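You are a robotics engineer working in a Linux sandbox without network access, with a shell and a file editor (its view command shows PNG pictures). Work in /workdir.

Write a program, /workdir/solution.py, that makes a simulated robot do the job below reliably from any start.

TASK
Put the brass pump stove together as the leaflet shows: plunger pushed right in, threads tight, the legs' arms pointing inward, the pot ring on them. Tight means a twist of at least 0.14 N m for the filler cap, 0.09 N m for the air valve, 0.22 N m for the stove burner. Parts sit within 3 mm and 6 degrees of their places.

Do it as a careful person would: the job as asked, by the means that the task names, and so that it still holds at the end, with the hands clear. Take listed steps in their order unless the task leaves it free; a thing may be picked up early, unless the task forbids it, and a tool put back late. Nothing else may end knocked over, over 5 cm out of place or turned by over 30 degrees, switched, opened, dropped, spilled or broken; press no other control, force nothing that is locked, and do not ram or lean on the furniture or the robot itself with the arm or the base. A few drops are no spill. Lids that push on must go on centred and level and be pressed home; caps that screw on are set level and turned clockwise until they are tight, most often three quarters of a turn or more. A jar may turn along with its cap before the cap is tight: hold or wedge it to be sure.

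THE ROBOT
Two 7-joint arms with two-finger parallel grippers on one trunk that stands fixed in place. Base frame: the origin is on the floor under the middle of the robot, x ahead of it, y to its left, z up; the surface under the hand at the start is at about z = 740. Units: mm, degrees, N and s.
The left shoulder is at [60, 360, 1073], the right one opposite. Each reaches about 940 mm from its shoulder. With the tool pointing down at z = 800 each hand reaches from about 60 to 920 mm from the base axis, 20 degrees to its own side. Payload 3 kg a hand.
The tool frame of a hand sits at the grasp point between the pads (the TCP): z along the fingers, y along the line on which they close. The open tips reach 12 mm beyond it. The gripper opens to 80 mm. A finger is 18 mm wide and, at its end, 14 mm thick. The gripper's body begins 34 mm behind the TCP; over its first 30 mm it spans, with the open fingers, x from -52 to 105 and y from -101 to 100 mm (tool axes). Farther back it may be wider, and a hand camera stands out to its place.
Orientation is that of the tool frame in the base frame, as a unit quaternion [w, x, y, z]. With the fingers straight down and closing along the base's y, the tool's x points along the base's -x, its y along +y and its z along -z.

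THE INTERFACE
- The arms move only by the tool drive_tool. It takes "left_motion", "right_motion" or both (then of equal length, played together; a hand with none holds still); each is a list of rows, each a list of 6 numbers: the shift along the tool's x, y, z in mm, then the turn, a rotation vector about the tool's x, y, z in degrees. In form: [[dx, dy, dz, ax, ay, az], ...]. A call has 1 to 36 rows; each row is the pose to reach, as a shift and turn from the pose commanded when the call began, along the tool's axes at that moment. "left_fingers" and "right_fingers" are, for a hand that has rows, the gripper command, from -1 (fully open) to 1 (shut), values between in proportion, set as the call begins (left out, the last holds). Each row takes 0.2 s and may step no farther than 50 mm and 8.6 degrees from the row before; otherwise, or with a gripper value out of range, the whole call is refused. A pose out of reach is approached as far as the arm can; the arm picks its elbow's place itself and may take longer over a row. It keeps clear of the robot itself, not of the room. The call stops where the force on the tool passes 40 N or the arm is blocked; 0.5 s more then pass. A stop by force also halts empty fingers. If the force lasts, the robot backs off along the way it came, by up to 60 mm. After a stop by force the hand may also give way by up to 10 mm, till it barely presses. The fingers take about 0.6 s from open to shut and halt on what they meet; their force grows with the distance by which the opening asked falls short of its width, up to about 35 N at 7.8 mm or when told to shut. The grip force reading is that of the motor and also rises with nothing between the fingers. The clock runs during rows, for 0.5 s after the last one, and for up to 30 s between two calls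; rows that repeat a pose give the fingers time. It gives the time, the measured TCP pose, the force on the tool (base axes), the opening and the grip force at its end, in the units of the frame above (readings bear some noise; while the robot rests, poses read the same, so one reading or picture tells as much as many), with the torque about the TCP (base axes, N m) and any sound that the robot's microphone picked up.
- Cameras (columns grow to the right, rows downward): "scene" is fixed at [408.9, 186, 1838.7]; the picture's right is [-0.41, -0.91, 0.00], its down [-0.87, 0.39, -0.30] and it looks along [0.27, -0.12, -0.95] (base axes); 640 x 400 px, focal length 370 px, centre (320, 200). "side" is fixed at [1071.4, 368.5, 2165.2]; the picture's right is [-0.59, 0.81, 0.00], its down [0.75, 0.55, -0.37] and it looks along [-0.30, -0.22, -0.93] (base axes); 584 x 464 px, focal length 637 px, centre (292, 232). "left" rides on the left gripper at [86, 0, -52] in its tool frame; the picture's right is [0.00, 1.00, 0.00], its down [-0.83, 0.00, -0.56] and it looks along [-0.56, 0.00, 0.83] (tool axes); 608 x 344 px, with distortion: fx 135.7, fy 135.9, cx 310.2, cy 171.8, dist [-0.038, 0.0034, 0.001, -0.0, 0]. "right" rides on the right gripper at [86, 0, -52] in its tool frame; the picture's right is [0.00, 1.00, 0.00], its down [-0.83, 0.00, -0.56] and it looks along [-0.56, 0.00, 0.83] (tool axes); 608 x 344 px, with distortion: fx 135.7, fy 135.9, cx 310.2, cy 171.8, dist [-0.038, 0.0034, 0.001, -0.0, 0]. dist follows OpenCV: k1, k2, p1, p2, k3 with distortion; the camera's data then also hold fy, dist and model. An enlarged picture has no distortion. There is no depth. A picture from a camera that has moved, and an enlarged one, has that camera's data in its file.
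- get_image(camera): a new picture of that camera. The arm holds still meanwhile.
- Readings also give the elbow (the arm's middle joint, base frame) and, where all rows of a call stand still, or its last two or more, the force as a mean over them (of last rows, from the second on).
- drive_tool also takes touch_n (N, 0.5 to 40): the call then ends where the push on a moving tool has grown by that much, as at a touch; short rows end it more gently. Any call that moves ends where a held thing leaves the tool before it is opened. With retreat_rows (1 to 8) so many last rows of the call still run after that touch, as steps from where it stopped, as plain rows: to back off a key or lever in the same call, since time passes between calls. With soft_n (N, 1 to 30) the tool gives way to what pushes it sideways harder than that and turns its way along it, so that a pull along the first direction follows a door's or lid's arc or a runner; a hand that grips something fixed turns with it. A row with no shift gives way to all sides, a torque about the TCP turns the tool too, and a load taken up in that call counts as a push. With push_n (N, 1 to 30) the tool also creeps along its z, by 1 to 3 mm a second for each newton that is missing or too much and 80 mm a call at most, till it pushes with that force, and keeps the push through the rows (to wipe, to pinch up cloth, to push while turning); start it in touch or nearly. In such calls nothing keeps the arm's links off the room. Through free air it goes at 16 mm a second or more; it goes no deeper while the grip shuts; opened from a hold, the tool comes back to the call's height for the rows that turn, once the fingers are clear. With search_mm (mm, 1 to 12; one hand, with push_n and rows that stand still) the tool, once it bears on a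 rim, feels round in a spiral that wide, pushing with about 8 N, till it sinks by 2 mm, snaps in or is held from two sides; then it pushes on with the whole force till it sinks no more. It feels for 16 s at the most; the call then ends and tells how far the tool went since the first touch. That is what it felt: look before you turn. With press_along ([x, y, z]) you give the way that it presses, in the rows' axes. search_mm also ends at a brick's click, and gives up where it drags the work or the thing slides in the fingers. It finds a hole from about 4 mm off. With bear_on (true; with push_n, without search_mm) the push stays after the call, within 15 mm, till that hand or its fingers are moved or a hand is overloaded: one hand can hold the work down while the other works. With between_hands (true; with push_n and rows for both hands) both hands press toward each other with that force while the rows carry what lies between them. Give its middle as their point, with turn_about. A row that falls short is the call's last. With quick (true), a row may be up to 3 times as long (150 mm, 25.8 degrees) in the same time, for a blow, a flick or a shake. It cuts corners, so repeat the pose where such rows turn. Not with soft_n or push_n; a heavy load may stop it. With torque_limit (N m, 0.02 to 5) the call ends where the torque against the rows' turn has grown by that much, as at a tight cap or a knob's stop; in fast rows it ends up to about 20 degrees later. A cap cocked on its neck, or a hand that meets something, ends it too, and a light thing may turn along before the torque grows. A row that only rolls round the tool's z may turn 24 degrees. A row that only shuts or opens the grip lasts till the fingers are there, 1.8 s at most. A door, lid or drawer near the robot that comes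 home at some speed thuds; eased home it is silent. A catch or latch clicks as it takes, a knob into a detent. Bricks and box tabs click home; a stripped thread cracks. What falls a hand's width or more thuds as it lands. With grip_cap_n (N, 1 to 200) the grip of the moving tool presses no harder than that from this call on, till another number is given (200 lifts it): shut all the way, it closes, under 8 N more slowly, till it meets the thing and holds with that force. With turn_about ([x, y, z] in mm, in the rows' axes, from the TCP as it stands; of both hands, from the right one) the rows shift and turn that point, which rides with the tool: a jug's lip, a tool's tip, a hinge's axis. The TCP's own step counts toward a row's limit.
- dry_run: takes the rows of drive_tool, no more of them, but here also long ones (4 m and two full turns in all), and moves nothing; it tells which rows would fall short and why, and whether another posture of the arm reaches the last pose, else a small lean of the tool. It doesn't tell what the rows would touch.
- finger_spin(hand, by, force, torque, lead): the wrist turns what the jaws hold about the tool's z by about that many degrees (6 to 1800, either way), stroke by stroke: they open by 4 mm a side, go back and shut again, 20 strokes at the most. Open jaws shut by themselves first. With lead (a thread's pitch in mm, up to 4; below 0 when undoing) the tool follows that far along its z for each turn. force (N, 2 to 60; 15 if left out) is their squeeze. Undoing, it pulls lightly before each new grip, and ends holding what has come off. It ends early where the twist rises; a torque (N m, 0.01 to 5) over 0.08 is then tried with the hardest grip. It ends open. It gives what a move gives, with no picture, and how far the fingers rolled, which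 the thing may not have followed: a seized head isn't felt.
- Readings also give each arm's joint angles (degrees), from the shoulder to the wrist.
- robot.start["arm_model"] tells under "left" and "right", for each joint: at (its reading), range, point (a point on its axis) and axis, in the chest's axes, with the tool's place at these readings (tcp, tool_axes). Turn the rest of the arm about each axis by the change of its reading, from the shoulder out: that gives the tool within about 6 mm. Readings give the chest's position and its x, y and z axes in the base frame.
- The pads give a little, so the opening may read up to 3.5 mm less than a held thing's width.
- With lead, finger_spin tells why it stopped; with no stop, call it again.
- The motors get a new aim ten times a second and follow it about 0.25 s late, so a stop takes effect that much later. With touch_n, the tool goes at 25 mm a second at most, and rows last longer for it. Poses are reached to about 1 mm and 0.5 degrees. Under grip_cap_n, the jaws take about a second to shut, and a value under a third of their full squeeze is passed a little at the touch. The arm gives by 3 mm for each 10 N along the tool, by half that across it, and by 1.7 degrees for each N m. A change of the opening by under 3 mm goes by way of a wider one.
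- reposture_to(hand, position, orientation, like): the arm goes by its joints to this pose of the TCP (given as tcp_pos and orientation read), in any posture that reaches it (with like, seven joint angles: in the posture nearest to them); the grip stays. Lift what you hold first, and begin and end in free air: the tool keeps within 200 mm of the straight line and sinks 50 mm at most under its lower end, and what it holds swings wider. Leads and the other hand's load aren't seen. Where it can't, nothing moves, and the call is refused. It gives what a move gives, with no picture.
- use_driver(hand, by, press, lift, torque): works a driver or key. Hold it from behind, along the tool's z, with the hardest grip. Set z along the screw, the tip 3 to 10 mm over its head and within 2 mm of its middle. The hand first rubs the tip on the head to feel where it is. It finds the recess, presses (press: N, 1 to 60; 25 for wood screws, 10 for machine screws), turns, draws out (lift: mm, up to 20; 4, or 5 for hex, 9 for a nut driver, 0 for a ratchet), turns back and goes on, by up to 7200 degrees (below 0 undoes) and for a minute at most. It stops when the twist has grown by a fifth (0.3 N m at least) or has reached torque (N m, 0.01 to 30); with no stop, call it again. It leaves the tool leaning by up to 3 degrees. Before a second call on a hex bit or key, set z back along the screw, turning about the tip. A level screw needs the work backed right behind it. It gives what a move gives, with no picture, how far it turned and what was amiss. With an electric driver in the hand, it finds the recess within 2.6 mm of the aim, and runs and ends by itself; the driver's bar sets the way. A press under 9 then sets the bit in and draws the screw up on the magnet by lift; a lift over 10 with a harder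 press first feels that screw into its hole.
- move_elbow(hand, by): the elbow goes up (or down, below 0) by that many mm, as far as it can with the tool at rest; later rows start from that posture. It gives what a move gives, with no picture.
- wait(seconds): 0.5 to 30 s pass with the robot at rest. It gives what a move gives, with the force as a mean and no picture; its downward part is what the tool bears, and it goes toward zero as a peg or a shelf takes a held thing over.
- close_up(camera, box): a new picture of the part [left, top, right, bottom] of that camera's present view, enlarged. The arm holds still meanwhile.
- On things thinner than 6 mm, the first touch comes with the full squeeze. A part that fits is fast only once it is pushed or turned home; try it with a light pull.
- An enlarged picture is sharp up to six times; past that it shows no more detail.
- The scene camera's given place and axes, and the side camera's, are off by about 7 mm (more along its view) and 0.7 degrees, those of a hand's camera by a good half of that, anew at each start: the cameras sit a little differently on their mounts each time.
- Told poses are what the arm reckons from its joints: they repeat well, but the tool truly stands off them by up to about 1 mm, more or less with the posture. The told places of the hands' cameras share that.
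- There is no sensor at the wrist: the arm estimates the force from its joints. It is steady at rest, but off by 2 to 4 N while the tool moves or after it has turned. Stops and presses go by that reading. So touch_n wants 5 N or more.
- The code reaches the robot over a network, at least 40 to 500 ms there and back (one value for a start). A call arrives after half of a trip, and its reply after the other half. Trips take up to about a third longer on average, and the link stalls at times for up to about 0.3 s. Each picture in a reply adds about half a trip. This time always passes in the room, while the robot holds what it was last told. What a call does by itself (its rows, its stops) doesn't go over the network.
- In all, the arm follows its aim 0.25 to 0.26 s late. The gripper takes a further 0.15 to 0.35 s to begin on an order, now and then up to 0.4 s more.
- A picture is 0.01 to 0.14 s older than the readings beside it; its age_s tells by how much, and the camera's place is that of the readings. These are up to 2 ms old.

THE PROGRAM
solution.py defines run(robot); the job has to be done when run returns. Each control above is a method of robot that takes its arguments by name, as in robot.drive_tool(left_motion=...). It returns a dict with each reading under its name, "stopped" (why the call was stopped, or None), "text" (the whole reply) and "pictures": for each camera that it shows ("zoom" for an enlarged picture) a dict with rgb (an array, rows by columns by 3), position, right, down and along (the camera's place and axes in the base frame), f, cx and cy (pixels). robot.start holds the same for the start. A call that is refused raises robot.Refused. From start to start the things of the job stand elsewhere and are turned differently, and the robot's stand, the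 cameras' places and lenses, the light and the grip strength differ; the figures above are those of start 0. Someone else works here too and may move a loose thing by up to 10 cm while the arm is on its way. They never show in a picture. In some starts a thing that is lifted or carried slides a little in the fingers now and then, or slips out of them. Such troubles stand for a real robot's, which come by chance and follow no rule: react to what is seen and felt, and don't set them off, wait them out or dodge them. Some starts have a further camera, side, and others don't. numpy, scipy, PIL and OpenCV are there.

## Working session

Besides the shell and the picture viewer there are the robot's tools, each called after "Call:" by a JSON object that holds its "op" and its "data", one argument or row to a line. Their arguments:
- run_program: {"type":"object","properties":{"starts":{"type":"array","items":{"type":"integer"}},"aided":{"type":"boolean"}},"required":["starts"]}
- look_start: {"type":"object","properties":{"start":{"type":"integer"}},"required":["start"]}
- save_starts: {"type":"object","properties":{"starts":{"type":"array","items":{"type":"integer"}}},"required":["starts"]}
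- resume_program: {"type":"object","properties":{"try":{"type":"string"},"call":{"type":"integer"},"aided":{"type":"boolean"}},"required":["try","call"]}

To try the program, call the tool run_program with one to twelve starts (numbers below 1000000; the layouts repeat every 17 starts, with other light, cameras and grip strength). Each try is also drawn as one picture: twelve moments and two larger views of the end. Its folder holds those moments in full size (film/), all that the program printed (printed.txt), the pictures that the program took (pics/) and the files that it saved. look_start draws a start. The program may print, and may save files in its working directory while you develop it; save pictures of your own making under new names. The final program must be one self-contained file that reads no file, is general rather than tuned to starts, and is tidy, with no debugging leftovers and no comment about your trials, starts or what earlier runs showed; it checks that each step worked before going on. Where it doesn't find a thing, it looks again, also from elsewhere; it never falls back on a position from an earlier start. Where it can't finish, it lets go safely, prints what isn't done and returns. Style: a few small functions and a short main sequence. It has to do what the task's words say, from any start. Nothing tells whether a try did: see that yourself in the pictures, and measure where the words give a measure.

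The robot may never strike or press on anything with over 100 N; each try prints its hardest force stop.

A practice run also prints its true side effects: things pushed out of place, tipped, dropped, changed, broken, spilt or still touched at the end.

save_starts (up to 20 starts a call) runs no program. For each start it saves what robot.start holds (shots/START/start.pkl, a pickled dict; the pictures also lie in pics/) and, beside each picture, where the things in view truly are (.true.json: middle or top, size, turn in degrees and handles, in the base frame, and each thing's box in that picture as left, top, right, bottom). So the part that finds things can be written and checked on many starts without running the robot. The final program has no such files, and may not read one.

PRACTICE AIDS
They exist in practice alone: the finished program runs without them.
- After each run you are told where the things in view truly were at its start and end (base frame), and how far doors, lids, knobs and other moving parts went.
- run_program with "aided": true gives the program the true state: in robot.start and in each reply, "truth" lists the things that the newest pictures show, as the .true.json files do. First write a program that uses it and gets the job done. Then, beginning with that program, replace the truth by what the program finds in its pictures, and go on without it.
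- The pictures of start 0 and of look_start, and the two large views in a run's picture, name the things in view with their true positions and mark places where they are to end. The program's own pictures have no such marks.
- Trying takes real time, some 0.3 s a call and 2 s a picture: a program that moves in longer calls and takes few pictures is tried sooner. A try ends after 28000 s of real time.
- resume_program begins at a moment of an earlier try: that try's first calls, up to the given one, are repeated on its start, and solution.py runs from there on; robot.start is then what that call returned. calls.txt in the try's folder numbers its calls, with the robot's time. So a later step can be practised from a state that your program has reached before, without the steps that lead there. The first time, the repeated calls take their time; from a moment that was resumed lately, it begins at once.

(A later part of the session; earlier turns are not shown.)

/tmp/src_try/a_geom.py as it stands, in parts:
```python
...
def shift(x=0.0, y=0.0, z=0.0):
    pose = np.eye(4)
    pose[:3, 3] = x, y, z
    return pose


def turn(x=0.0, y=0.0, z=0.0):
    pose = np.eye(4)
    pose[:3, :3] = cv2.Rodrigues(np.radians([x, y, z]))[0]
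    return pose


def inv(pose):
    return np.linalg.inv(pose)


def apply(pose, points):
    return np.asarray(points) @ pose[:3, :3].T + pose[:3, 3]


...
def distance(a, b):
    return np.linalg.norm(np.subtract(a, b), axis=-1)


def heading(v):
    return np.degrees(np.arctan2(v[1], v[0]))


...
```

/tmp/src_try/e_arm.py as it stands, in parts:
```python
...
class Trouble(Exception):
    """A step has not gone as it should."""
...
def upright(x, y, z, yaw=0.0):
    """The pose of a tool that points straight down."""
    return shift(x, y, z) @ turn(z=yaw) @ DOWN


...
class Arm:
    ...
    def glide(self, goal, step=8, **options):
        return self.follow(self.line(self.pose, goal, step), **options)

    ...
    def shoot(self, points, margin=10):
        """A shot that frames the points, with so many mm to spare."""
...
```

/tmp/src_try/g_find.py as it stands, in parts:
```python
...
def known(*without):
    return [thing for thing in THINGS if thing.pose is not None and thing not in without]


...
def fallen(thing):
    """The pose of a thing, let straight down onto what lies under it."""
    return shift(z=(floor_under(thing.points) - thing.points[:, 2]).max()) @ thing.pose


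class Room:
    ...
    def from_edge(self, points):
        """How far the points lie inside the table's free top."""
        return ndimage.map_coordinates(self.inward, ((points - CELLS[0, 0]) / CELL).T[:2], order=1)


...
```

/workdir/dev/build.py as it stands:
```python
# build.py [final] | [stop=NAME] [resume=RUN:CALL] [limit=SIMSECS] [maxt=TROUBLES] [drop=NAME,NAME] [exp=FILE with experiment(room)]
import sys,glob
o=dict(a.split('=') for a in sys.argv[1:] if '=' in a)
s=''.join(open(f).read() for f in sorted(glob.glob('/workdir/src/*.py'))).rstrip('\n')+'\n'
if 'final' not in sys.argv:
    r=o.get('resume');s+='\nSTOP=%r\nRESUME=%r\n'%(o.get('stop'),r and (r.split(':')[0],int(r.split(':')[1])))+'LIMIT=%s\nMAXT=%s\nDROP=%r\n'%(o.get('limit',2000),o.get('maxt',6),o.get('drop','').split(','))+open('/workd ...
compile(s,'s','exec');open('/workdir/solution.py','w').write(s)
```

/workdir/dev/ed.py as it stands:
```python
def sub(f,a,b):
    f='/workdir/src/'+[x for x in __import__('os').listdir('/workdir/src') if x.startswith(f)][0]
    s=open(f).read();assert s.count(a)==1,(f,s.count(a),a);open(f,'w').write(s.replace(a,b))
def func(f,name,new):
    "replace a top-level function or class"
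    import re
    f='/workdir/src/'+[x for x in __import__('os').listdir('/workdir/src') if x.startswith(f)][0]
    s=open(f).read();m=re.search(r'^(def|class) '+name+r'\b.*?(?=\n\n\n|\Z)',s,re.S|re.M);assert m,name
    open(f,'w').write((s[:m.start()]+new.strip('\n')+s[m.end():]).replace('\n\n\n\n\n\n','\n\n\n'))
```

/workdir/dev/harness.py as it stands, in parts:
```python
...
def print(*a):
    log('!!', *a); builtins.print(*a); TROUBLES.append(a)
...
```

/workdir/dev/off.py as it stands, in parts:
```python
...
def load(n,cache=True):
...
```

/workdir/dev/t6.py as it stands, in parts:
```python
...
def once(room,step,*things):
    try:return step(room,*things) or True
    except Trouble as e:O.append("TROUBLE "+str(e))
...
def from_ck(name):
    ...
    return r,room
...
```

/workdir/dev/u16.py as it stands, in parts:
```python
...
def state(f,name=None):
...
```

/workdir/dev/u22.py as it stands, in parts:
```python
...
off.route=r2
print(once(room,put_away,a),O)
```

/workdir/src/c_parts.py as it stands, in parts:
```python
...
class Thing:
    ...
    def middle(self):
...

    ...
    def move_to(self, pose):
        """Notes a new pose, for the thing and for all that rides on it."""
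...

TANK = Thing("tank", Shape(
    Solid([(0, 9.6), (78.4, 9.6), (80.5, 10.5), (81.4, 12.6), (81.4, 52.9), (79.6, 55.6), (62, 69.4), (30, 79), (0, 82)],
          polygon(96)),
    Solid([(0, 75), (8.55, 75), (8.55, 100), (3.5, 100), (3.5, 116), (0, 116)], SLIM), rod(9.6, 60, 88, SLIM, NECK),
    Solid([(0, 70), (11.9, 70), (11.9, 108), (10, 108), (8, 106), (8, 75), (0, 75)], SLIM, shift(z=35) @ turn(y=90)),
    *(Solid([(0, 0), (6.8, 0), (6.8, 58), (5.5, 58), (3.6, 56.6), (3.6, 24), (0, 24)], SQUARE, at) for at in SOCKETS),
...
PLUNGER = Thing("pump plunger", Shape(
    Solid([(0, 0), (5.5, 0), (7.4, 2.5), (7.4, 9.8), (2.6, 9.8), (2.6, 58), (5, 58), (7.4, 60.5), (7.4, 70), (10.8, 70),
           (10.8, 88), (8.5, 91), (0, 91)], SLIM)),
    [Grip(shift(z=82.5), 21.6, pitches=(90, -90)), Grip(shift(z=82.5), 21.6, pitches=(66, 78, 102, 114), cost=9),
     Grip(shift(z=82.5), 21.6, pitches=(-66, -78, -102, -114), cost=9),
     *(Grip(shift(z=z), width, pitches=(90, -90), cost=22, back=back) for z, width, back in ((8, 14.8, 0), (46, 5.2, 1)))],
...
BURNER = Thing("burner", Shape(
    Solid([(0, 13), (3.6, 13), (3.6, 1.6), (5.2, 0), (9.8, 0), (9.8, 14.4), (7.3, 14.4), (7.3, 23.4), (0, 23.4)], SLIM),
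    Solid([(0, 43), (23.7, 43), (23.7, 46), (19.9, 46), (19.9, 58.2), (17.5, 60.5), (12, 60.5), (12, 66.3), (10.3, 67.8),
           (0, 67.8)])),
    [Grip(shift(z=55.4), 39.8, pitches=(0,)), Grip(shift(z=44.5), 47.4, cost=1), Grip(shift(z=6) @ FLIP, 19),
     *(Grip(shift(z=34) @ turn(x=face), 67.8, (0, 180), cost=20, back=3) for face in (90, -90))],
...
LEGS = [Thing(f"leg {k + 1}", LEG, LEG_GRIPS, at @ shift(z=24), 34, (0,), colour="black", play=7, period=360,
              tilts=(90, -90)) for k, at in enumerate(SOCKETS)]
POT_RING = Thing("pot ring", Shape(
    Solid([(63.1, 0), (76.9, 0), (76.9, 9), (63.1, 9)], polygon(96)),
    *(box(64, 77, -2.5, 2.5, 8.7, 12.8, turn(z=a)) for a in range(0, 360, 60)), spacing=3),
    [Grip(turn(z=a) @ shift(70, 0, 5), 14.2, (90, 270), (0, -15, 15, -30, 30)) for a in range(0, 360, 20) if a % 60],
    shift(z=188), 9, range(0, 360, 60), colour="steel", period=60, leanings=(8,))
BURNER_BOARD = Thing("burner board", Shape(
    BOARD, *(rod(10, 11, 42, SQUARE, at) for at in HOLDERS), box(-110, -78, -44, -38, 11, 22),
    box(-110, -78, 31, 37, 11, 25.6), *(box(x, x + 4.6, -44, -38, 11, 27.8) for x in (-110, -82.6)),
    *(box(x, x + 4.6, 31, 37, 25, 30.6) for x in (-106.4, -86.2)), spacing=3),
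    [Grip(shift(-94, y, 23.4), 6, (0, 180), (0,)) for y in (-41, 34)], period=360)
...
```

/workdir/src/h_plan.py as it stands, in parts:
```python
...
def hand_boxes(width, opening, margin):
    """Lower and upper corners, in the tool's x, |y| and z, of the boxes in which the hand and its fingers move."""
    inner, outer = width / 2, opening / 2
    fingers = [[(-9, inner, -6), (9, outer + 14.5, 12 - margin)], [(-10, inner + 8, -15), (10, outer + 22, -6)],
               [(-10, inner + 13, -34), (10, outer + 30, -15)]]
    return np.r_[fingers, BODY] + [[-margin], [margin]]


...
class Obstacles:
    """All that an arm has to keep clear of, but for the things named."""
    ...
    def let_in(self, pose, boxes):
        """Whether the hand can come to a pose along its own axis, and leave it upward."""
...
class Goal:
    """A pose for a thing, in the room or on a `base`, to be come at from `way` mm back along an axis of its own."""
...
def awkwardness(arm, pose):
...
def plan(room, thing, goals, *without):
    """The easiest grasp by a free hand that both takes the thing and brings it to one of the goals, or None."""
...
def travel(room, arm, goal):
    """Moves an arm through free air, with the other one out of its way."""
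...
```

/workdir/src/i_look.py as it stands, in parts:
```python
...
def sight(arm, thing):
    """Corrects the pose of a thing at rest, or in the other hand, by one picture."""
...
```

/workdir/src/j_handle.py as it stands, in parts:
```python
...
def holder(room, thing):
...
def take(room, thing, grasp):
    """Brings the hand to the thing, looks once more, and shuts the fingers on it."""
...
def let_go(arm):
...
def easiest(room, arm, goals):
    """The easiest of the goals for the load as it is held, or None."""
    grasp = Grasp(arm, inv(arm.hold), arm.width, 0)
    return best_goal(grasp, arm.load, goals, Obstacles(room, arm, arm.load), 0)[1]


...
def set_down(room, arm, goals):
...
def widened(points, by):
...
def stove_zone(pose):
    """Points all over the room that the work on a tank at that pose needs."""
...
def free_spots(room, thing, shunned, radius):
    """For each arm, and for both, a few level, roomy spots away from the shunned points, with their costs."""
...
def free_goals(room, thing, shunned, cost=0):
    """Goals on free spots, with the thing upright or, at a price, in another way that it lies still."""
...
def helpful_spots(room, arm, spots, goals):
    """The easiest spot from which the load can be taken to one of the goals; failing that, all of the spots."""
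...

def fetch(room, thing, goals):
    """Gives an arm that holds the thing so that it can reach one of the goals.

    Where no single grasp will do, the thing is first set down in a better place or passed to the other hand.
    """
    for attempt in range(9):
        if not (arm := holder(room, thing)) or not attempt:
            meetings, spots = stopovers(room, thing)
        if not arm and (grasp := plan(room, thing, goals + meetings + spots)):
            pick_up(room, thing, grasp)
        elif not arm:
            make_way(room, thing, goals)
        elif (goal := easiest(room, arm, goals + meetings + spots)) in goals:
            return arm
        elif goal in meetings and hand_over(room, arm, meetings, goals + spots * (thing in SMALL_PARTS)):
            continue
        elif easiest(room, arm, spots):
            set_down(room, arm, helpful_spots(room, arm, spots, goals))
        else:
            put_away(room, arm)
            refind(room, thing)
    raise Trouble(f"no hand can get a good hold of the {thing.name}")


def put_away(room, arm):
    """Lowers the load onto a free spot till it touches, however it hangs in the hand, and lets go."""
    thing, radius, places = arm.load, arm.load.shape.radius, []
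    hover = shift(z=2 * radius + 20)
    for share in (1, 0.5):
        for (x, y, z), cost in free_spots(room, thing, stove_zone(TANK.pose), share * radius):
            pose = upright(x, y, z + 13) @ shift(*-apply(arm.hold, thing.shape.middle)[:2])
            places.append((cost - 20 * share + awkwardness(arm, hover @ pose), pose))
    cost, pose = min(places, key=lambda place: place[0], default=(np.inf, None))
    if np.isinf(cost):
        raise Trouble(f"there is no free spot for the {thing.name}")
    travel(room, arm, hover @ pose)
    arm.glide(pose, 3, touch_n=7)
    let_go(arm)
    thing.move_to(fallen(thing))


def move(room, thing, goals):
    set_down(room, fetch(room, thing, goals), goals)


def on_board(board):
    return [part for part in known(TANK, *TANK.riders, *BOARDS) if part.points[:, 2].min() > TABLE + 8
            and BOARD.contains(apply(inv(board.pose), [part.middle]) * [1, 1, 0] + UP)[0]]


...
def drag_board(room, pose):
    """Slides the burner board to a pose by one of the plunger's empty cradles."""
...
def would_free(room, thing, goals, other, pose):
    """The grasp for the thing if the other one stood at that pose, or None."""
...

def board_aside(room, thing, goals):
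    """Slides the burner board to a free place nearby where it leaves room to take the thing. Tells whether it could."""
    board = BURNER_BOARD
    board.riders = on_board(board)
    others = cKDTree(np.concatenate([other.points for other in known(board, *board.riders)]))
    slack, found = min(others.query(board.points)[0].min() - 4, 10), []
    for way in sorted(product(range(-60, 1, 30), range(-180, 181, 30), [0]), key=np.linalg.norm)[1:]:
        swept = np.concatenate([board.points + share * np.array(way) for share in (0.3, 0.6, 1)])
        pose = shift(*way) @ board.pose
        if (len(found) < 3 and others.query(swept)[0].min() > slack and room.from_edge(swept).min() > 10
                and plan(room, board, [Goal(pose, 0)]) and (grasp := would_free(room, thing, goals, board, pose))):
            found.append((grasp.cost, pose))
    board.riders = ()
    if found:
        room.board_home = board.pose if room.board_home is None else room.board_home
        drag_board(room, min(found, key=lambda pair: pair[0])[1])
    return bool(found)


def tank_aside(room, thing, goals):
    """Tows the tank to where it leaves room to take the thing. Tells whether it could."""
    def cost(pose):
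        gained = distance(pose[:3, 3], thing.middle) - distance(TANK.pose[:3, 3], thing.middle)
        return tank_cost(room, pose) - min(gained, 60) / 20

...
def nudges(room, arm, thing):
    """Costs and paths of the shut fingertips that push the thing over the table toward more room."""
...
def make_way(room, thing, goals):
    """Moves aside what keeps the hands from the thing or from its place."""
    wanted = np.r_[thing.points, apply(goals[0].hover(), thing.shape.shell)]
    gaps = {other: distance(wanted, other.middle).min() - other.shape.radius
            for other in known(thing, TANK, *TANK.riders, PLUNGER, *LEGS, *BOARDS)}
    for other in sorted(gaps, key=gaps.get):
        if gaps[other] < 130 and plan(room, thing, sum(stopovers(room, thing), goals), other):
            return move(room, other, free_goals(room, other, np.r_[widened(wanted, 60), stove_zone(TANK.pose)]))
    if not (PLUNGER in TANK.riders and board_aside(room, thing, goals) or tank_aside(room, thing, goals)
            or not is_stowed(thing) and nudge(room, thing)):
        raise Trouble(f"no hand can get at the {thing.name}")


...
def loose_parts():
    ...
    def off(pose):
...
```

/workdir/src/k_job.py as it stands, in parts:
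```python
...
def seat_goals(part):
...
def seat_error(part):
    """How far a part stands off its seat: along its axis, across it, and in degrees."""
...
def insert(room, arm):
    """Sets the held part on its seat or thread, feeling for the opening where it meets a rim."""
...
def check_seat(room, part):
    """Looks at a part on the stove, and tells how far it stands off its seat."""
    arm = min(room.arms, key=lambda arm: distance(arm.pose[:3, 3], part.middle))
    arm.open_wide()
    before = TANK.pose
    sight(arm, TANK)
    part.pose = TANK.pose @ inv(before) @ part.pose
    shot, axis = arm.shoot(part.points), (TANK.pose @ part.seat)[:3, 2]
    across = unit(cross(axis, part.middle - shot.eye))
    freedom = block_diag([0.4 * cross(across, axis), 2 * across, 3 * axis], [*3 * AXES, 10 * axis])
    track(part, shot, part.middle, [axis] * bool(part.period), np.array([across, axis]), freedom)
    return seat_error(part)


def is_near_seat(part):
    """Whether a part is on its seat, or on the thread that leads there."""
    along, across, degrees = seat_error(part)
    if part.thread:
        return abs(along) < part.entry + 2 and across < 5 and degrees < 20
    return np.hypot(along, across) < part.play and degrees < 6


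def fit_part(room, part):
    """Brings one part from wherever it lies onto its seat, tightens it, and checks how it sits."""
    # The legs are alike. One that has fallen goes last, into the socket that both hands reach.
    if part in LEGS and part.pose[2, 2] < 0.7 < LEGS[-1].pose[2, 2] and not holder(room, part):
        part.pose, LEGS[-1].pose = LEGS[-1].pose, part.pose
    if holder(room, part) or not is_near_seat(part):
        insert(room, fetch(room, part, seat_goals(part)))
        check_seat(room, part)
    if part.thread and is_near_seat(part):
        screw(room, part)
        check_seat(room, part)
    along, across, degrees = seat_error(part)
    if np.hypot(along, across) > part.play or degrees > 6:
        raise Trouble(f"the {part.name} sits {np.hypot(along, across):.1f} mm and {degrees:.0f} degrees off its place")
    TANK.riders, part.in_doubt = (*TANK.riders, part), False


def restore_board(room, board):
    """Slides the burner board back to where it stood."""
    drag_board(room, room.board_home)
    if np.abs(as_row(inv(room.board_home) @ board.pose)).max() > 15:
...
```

```bash
cd /workdir; cp -r src src_043; cd dev; export OMP_NUM_THREADS=1; python - <<'EOF'
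from ed import *
sub('h',"(9, outer + 14.5, 12 - margin)]","(9, outer + 14.5, 12 - max(margin, 0))]")
sub('j',"Obstacles(room, arm, arm.load), 0)[1]","Obstacles(room, arm, arm.load), -1.2)[1]")
func('j','put_away','''
def put_away(room, arm):
    """Lowers the load onto a free spot till it touches, however it hangs in the hand, and lets go."""
    thing, radius, places = arm.load, arm.load.shape.radius, []
    hover, obstacles, boxes = shift(z=2 * radius + 20), Obstacles(room, arm, thing), hand_boxes(0, arm.width + 12, 0)
    for share in (1, 0.5):
        for ((x, y, z), cost), yaw in product(free_spots(room, thing, stove_zone(TANK.pose), share * radius), (0, 60, -60)):
            pose = upright(x, y, z + 13, yaw) @ shift(*-apply(arm.hold, thing.shape.middle)[:2])
            if obstacles.let_in(pose, boxes):
                places.append((cost - 20 * share + awkwardness(arm, hover @ pose), pose))
    cost, pose = min(places, key=lambda place: place[0], default=(np.inf, None))
    if np.isinf(cost):
        raise Trouble(f"there is no free spot for the {thing.name}")
    travel(room, arm, hover @ pose)
    arm.glide(pose, 3, touch_n=7)
    let_go(arm)
    thing.move_to(fallen(thing))
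''')
func('j','board_aside','''
def board_aside(room, thing, goals):
    """Slides the burner board to where it leaves room to take the thing, or clears its way. Tells whether it could."""
    board, found = BURNER_BOARD, []
    board.riders = on_board(board)
    trees = {other: cKDTree(other.points) for other in known(board, *board.riders)}
    slacks = {other: min(tree.query(board.points)[0].min() - 4, 10) for other, tree in trees.items()}
    for way in sorted(product(range(-60, 1, 30), range(-180, 181, 30), [0]), key=np.linalg.norm)[1:]:
        pose, swept = shift(*way) @ board.pose, np.concatenate([board.points + np.multiply(k / 3, way) for k in (1, 2, 3)])
        blocking = [other for other, tree in trees.items() if tree.query(swept)[0].min() <= slacks[other]]
        if (len(found) < 4 and set(blocking) <= set(loose_parts()) - {thing} and room.from_edge(swept).min() > 10
                and plan(room, board, [Goal(pose, 0)]) and (grasp := would_free(room, thing, goals, board, pose))):
            found.append((grasp.cost + 10 * len(blocking), pose, swept, blocking))
    board.riders = ()
    if not found:
        return False
    _, pose, swept, blocking = min(found, key=lambda way: way[0])
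    if blocking:
        clear_away(room, blocking[0], np.r_[widened(swept, 15), widened(thing.points, 60)])
    else:
        room.board_home = board.pose if room.board_home is None else room.board_home
        drag_board(room, pose)
    return True
''')
sub('j','''def on_board(board):''','''def clear_away(room, thing, shunned):
    move(room, thing, free_goals(room, thing, np.r_[shunned, stove_zone(TANK.pose)]))


def on_board(board):''')
sub('j',"return move(room, other, free_goals(room, other, np.r_[widened(wanted, 60), stove_zone(TANK.pose)]))","return clear_away(room, other, widened(wanted, 60))")
sub('k','''    before = TANK.pose
    sight(arm, TANK)
    part.pose = TANK.pose @ inv(before) @ part.pose
    shot, axis = arm.shoot(part.points), (TANK.pose @ part.seat)[:3, 2]
''','''    on_tank = inv(TANK.pose) @ part.pose
    sight(arm, TANK)
    seat = TANK.pose @ part.seat
    part.pose = min(part.pose, TANK.pose @ on_tank, key=lambda pose: distance(pose[:3, 3], seat[:3, 3]))
    shot, axis = arm.shoot(part.points), seat[:3, 2]
''')
func('k','is_near_seat','''
def is_seated(part):
    """Whether a part is in its place. All seats but the pot ring's centre their parts."""
    along, across, degrees = seat_error(part)
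    return np.hypot(along, across if part is POT_RING else across / 2) < part.play and degrees < 6


def is_engaged(part):
    """Whether a part is on its seat, or on the thread or in the tube that leads there."""
    along, across, degrees = seat_error(part)
    if part.thread:
        return abs(along) < part.entry + 2 and across < 5 and degrees < 20
    return abs(along) < part.entry - 5 and across < 8 and degrees < 20 if part is PLUNGER else is_seated(part)


def push_home(room, part):
    """Pushes a part the rest of the way along its seat's axis."""
    if not (grasp := plan(room, part, seat_goals(part))):
        raise Trouble(f"no hand can push the {part.name} home")
    take(room, part, grasp)
    way = (seat_error(part)[0] + 3) * (TANK.pose @ part.seat)[:3, 2]
    grasp.arm.glide(shift(*-way) @ grasp.arm.pose, 1.5, touch_n=12)
    let_go(grasp.arm)
''')
func('k','fit_part','''
def fit_part(room, part):
    """Brings one part from wherever it lies onto its seat, tightens it, and checks how it sits."""
    # The legs are alike. One that has fallen goes last, into the socket that both hands reach.
    if part in LEGS and part.pose[2, 2] < 0.7 < LEGS[-1].pose[2, 2] and not holder(room, part):
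        part.pose, LEGS[-1].pose = LEGS[-1].pose, part.pose
    if holder(room, part) or not is_engaged(part):
        insert(room, fetch(room, part, seat_goals(part)))
        check_seat(room, part)
    if is_engaged(part) and (part.thread or not is_seated(part)):
        (screw if part.thread else push_home)(room, part)
        check_seat(room, part)
    if not is_seated(part):
        along, across, degrees = seat_error(part)
        raise Trouble(f"the {part.name} sits {np.hypot(along, across):.1f} mm and {degrees:.0f} degrees off its place")
    if part not in LEGS:
        seat = TANK.pose @ part.seat
        part.pose = seat @ turn(z=heading((inv(seat) @ part.pose)[:3, 0]))
    TANK.riders, part.in_doubt = (*TANK.riders, part), False
''')
EOF
python t6.py 043_start99:343 043_start98:425
```

```text
043_start99:343 cpu0 sim30 TROUBLE there is no room to turn the air valve
043_start98:425 cpu0 sim14 TROUBLE there is no room to turn the filler cap
```

```bash
cd /workdir/dev; export OMP_NUM_THREADS=1; sed -i 's/^    try:return step(room,\*things) or True/    try:return things[0] in TANK.riders or step(room,*things) or True/' t6.py; python t6.py 043_start99:343 043_start98:425
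```

```text
043_start99:343 cpu81 sim158 ring:R>(720,-436,-90) ring:R>(720,-436,180) ring:R>(720,-436,90) ring:R>(720,-436,0) ring:R TROUBLE no hand can get a good hold of the flame ring
043_start98:425 cpu11 sim171 spre:R^5>^5 1:R^7>^5 2:R^7>^5 3:R^7>^5 pot:L>
```

```bash
cd /workdir/dev; export OMP_NUM_THREADS=1; cat > u22.py <<'EOF'
import sys;sys.argv=sys.argv[:1]
from u16 import *
r,room=from_ck('043_start99:343')
for t in known():print(t.name,t.middle.round(),round(heading(t.pose[:3,0])),t in TANK.riders)
print(room.walls)
def ca(room,thing,shunned):
    print(thing.name,shunned.min(0),shunned.max(0))
    print(list(free_spots(room,thing,np.r_[shunned,stove_zone(TANK.pose)],thing.shape.radius)))
off.clear_away=ca
board_aside(room,BURNER,seat_goals(BURNER))
EOF
python u22.py
```

```text
burner board [ 747. -266.  761.] 1 False
grate board [771. 337. 752.] -4 False
tank [663. -11. 798.] -90 False
filler cap [615.  17. 830.] 29 True
air valve [615.  17. 847.] -30 True
pump plunger [662. -95. 775.] 0 True
spirit dish [663. -12. 846.] 15 True
burner [ 938. -219.  774.] 0 False
flame ring [ 719. -435.  749.] 0 False
flame spreader [ 562. -312.  748.] 0 False
leg 1 [ 849. -244.  838.] 1 False
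leg 2 [ 850. -304.  838.] 1 False
leg 3 [ 851. -364.  838.] 1 False
pot ring [816. 333. 768.] -34 False
[-576.  696.]
flame ring [ 594.86 -553.43  740.  ] [1014.51 -139.96  807.5 ]
[([np.float64(768.0), np.float64(172.0), np.float64(740.0)], np.float64(5.214811526026599)), ([np.float64(656.0), np.float64(508.0), np.float64(740.0)], np.float64(5.726564883895204)), ([np.float64(752.0), np.float64(524.0), np.float64(740.0)], np.float64(5.848729213295202)), ([np.float64(608.0), np.float64(188.0), np.float64(740.0)], np.float64(9.126447469561118)), ([np.float64(864.0), np.float64(-52.0), np.float64(740.0)], np.float64(14.575860607654516)), ([np.float64(752.0), np.float64(172.0), np.float64(740.0)], np.float64(17.25492896054154))]
```

```bash
cd /workdir/dev; export OMP_NUM_THREADS=1; python - <<'EOF'
from ed import *
sub('j','''            set_down(room, arm, helpful_spots(room, arm, spots, goals))
''','''            set_down(room, arm, helpful_spots(room, arm, spots, goals))
            goals = favoured(goals)
''')
sub('j','''def fetch(room, thing, goals):''','''def favoured(goals):
    return [replace(goal, cost=goal.cost - 8) for goal in goals]


def fetch(room, thing, goals):''')
sub('j','set_down(room, fetch(room, thing, goals), goals)','set_down(room, fetch(room, thing, favoured(goals)), goals)')
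EOF
python t6.py 043_start99:343; python lg.py 043_start96 | cut -c1-300 | tail -22; cat mc.py
```

```text
043_start99:343 cpu100 sim480 ring:R>(720,-436,-90) ring:R>(608,188,-90) boar:R (746,-416) burn:R^35>^35 boar:R (746,-266) ring:L spre:R>^90 spre:L^81>^12 1:R^7>^5 2:R^7>^5 3:R^8>^5 pot:L>
== 043_start96
#89 139s PLACE_TANK TANK; take tank L^0; take tank R^0
#116 205s CAP; take cap L^0; low4.1; seat[4.2 0.3 0.4]; T26; T47; T9; T32; seat[-0.6 0.2 0.2]
#204 334s VALVE; take tank R^0; take valve L^30
  #227 stop stopped in row 19 (left hand): the held thing left the tool; the commanded; SOUND heard: thud
  #240 inspect valve False sh 0.67/0.42/0.25 [782. 31.8 751.7] tilt24 yaw58 d0; nudge valve [888. 119.4 747.4]; nudged False
  #261 !! Trouble: no hand can get at the valve.; nudge valve [888.2 119.8 746.9]; nudged False
  #273 !! Trouble: no hand can get at the valve.; nudge valve [888.3 119.7 746.9]; nudged False
  #285 !! Trouble: no hand can get at the valve.; nudge valve [887.8 120 746.7]; nudged False
  #297 !! Trouble: no hand can get at the valve.; nudge valve [888.2 119.8 746.1]; nudged False
  #309 !! Trouble: no hand can get at the valve.; nudge valve [888.3 119.6 746.1]; nudged False
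  #321 !! Trouble: no hand can get at the valve.
#322 588s END CPU137 REAL845
# offline Monte Carlo: mc.py MODE SEEDS(a-b or list)   MODE: leg | valve | plunger | cap | burner | move
import sys;A=sys.argv[1:]
from t6 import *
import re
CK=[]
for f in sorted(glob.glob('/workdir/runs/03[45]_*/log.txt'))+sorted(glob.glob('/workdir/runs/040_start5[79]/log.txt')):
    for l in open(f):
        if (m:=re.match(r'#(\d+) \d+s STEP fit_part (.*) cpu',l)):CK.append((f.split('/')[3]+':'+m[1],m[2]))
def case(mode,seed):
    R=np.random.default_rng(seed)
    names={'leg':['leg 3'],'move':['filler cap','air valve','spirit dish','burner','flame ring','flame spreader','pot ring']}.get(mode) or [t.name for t in PARTS if mode in t.name]
    c=[c for c in CK if c[1] in names];ck,name=c[R.integers(len(c))];r,room=from_ck(ck);th=[t for t in ALL if t.name==name][0]
    for a in room.arms:a.pose=a.home
    for t in ALL:t.misses=()
    tree=cKDTree(np.concatenate([room.clutter]+[apply(t.pose,t.shape.skin) for t in known(th)]));P0=th.pose
    for k in range(3000):
        if mode=='move':a=R.uniform(0,360);P=about(apply(P0,th.shape.middle),turn(z=a)@shift(R.uniform(25,100))@turn(z=-a))@P0
        else:
            s=R.uniform();p=s*apply(P0,th.shape.middle)+(1-s)*TANK.middle+R.normal(0,60,3)
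            tl=[t for t in th.tilts+th.leanings[:th is BURNER] if t];P=shift(*p)@turn(z=R.uniform(0,360))@turn(x=tl[R.integers(len(tl))])@shift(*-th.shape.middle)
        th.pose=P;th.pose=fallen(th);pts=apply(th.pose,th.shape.skin)
        if np.ptp(floor_under(pts))==0 and room.from_edge(pts).min()>4 and tree.query(pts+4*UP)[0].min()>3 and not TANK.shape.holds(apply(inv(TANK.pose),pts+10*UP)).any():return ck,room,th
    return ck,None,th
def seeds(a):return [k for s in a for k in (range(int(s.split('-')[0]),int(s.split('-')[-1])+1))]
if __name__=='__main__':
  for seed in seeds(A[1:]):
    ck,room,th=case(A[0],seed)
    if not room:continue
    O.clear();t0=time.time();where='(%d,%d)'%tuple(th.middle[:2])
    for k in range(2):
        if ok:=once(room,fit_part,th):break
    print(A[0],seed,'OK' if ok else 'FAIL',ck[9:],where,'cpu%d'%(time.time()-t0),re.sub(r'\(\d+,-?\d+,-?\d+\)','*',' '.join(O).replace(' >','>').replace('> ',' ').replace('TROUBLE no hand can get at the','NOGRASP').replace('TROUBLE no hand can get a good hold of the','NOHOLD').replace('TROUBLE there is no free way for the','NOWAY'))[:150],flush=True)
```

```bash
cd /workdir/dev; export OMP_NUM_THREADS=1; cat > u23.py <<'EOF'
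import sys;sys.argv=sys.argv[:1]
from u16 import *
import collections
room,th=state('043_start96/s0273.pkl','air valve')
for t in known():print(t.name,t.middle.round(),round(heading(t.pose[:3,0])),t in TANK.riders)
print(th.pose.round(2))
boxes=hand_boxes(0,0,1.5)
for arm in room.arms:
    C=collections.Counter();E,Ot=Obstacles(room,arm),Obstacles(room,arm,th)
    for cost,path in nudges(room,arm,th):
        d=round(heading(path[-1][:3,3]-path[0][:3,3]))
        C[d,'inf' if np.isinf(cost) else 'start' if not E.let_in(path[0],boxes) else 'path' if not all(Ot.let_in(p,boxes) for p in path) else 'ok']+=1
    print(arm.side,dict(C))
print(room.from_edge(np.array([[x,120,740] for x in range(880,1100,20)])))
EOF
python u23.py; ls ../runs/043_start96/ | grep -v pkl | grep -v "^v0" | head
```

```text
burner board [ 744. -251.  761.] 0 False
grate board [777. 331. 752.] 2 False
tank [652. -22. 798.] -63 False
filler cap [596. -19. 830.] 52 True
air valve [888. 120. 747.] 67 False
pump plunger [ 650. -256.  773.] 0 False
spirit dish [585. 286. 746.] 0 False
burner [ 774. -403.  774.] 0 False
flame ring [ 801. -151.  761.] 1 False
flame spreader [ 926. -229.  748.] 0 False
leg 1 [ 847. -231.  838.] 0 False
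leg 2 [ 847. -291.  838.] 0 False
leg 3 [ 848. -351.  838.] 0 False
pot ring [865. 206. 756.] 93 False
[[  0.37   0.03  -0.93 900.91]
 [  0.86   0.35   0.36 114.91]
 [  0.34  -0.94   0.11 745.45]
 [  0.     0.     0.     1.  ]]
left {(0, 'inf'): 16, (15, 'inf'): 16, (-165, 'inf'): 16, (-135, 'inf'): 16, (-120, 'inf'): 16, (-105, 'inf'): 15, (-105, 'start'): 1, (-90, 'inf'): 16, (-75, 'inf'): 16, (-60, 'inf'): 16, (-45, 'inf'): 16, (-30, 'inf'): 16, (-15, 'inf'): 16}
right {(0, 'inf'): 16, (15, 'inf'): 16, (-165, 'inf'): 16, (-135, 'inf'): 16, (-120, 'inf'): 16, (-105, 'inf'): 16, (-90, 'inf'): 16, (-75, 'inf'): 16, (-60, 'inf'): 16, (-45, 'inf'): 16, (-30, 'inf'): 16, (-15, 'inf'): 16}
[181.42 161.79 142.04 122.38 102.84  83.52  64.    44.    24.     4.     0.  ]
calls.txt
film
film.png
log.txt
pics
printed.txt
solution.py
trace.txt
```

```bash
cd /workdir/runs; for d in $(ls -d 0*); do if [ -f $d/log.txt ] && grep -q "slipped\|held thing left" $d/log.txt && ! grep -q DROP $d/log.txt; then echo "$d: $(grep -h 'slipped' $d/log.txt | sed 's/!! Trouble: the //; s/ has slipped.*//' | tr '\n' ';') | $(grep -h 'held thing left' $d/log.txt | sed 's/.*in row \([0-9]*\).*/row\1/' | tr '\n' ' ') | troubles $(grep -c Trouble $d/log.txt) notdone $(grep -c 'Not done' $d/log.txt)"; fi; done; ls -d 02[7-9]* 03* 04* | wc -l; cd ../dev; export OMP_NUM_THREADS=1; (python mc.py valve 0-15 > /tmp/a.txt &  python mc.py leg 0-11 > /tmp/b.txt; wait); cat /tmp/a.txt /tmp/b.txt
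```

```text
027_start16: #317 620s burner; | row12  | troubles 3 notdone 0
028_start12: #132 314s spirit dish;#377 796s pump plunger; | row8  | troubles 13 notdone 0
028_start7: #2465 3801s leg 2; | row25  | troubles 14 notdone 0
029_start7: #144 346s tank;#158 380s tank; | row8 row8  | troubles 3 notdone 0
031_start7: #176 415s X [(6, -6.9, 0.0), (12, -8.4, 0.0), 'the tank;#194 450s X [(6, -8.0, 0.0), (12, -7.2, 0.0), 'the tank;#210 484s X [(6, -9.9, 0.0), 'the tank;#232 525s X [(6, -9.5, 0.0), (12, -16.5, 14.0), (24, -16.9, 20.0), (36, -15.2, 8.0), 'the tank; | row1  | troubles 0 notdone 0
032_start7: #178 426s !! CRASH Trouble('the tank; | row11  | troubles 1 notdone 0
033_start9: #94 189s spirit dish; | row24  | troubles 1 notdone 0
034_start12: #127 340s spirit dish; | row14  | troubles 1 notdone 0
035_start28: #517 887s flame spreader; | row19  | troubles 1 notdone 0
041_start57: #688 1279s !! CRASH Trouble('the leg 1; | row1  | troubles 1 notdone 0
043_start87: #175 379s filler cap;#404 778s spirit dish;#674 1341s pot ring; | row16 row8 row8  | troubles 3 notdone 0
043_start96: #227 397s air valve; | row19  | troubles 7 notdone 0
68
valve 0 OK 57:186 (706,72) cpu27 tank:R^11 valv:L>* valv:L^7>^96
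valve 1 OK 9:217 (744,104) cpu11 pot:L>* valv:L^11!>^11 valv:L^7>^96
valve 2 OK 57:186 (681,113) cpu6 valv:L>* valv:R^8>^96
valve 3 OK 32:237 (630,209) cpu2 valv:L^7>^96
valve 4 OK 31:199 (670,249) cpu25 valv:L^7>^7 valv:L^13!>^90
valve 5 FAIL 31:199 (597,384) cpu225 valv:L>* valv:L^7>^7* valv:L^7>^7* valv:L^7>^7* valv:L^7 NOHOLD air valve>^7* valv:L^7>^7* valv:L^7>^7* valv:L^7>^7* valv:L^7>^7* NOHOLD air valve
valve 6 OK 9:217 (776,113) cpu12 tank:R^11 valv:L^7>^7 valv:L^7>^96
valve 7 OK 59:220 (639,353) cpu3 valv:L^7>^95
valve 8 OK 31:199 (710,259) cpu24 valv:L^7>^7 valv:L^13>^90
valve 9 OK 9:217 (711,95) cpu11 tank:R^11 valv:L>^101
valve 10 OK 32:237 (618,139) cpu19 tank:L^23 valv:L!>* valv:L^8>^96
valve 11 OK 12:363 (760,66) cpu21 tank:R^11 valv:L^7>^7* valv:R^7!>^96
valve 12 OK 30:204 (690,82) cpu19 tank:L valv:L>* valv:R^8>^96
valve 13 OK 57:186 (650,85) cpu6 valv:L>* valv:L^8>^96
valve 14 OK 12:363 (587,-110) cpu22 tank:L valv:L! valv:L^13>^89
valve 15 OK 59:220 (572,315) cpu7 valv:L!>* valv:L^7!>^95
leg 0 OK 31:486 (747,-284) cpu2 3:R^5>^90 3:L^89>
leg 1 FAIL 9:536 (680,-504) cpu108 nudge[ 750. -523.] nudge[ 681. -542.] nudge[ 753. -542.] nudge[ 825. -542.] nudge[ 897. -542.] nudge- NOGRASP leg 3 nudge- NOGRASP leg 3
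leg 2 OK 31:486 (757,-232) cpu3 3:R^5>^16 3:L^89>
leg 3 OK 31:486 (761,-218) cpu2 3:R^11>^90 3:L^89>
leg 4 OK 30:451 (784,-286) cpu4 3:R^11>^19 3:L^89>
leg 5 OK 30:451 (799,-306) cpu5 3:R 3:L^89!>^59
leg 6 OK 9:536 (734,-301) cpu3 3:R^11>^19 3:L^89>
leg 7 OK 32:523 (705,-162) cpu2 3:R^5>^16 3:L^89>
leg 8 FAIL 30:451 (919,-290) cpu19 nudge- NOGRASP leg 3 nudge- NOGRASP leg 3
leg 9 OK 7:548 (770,-137) cpu39 tank:R 3:R 3:L^89>
leg 10 OK 30:451 (774,-306) cpu3 3:R 3:L^89>
leg 11 FAIL 2:547 (830,-41) cpu23 nudge- NOGRASP leg 3 nudge- NOGRASP leg 3
```

```bash
cd /workdir; python dev/build.py limit=2600 maxt=7
```

```text
(no output)
```

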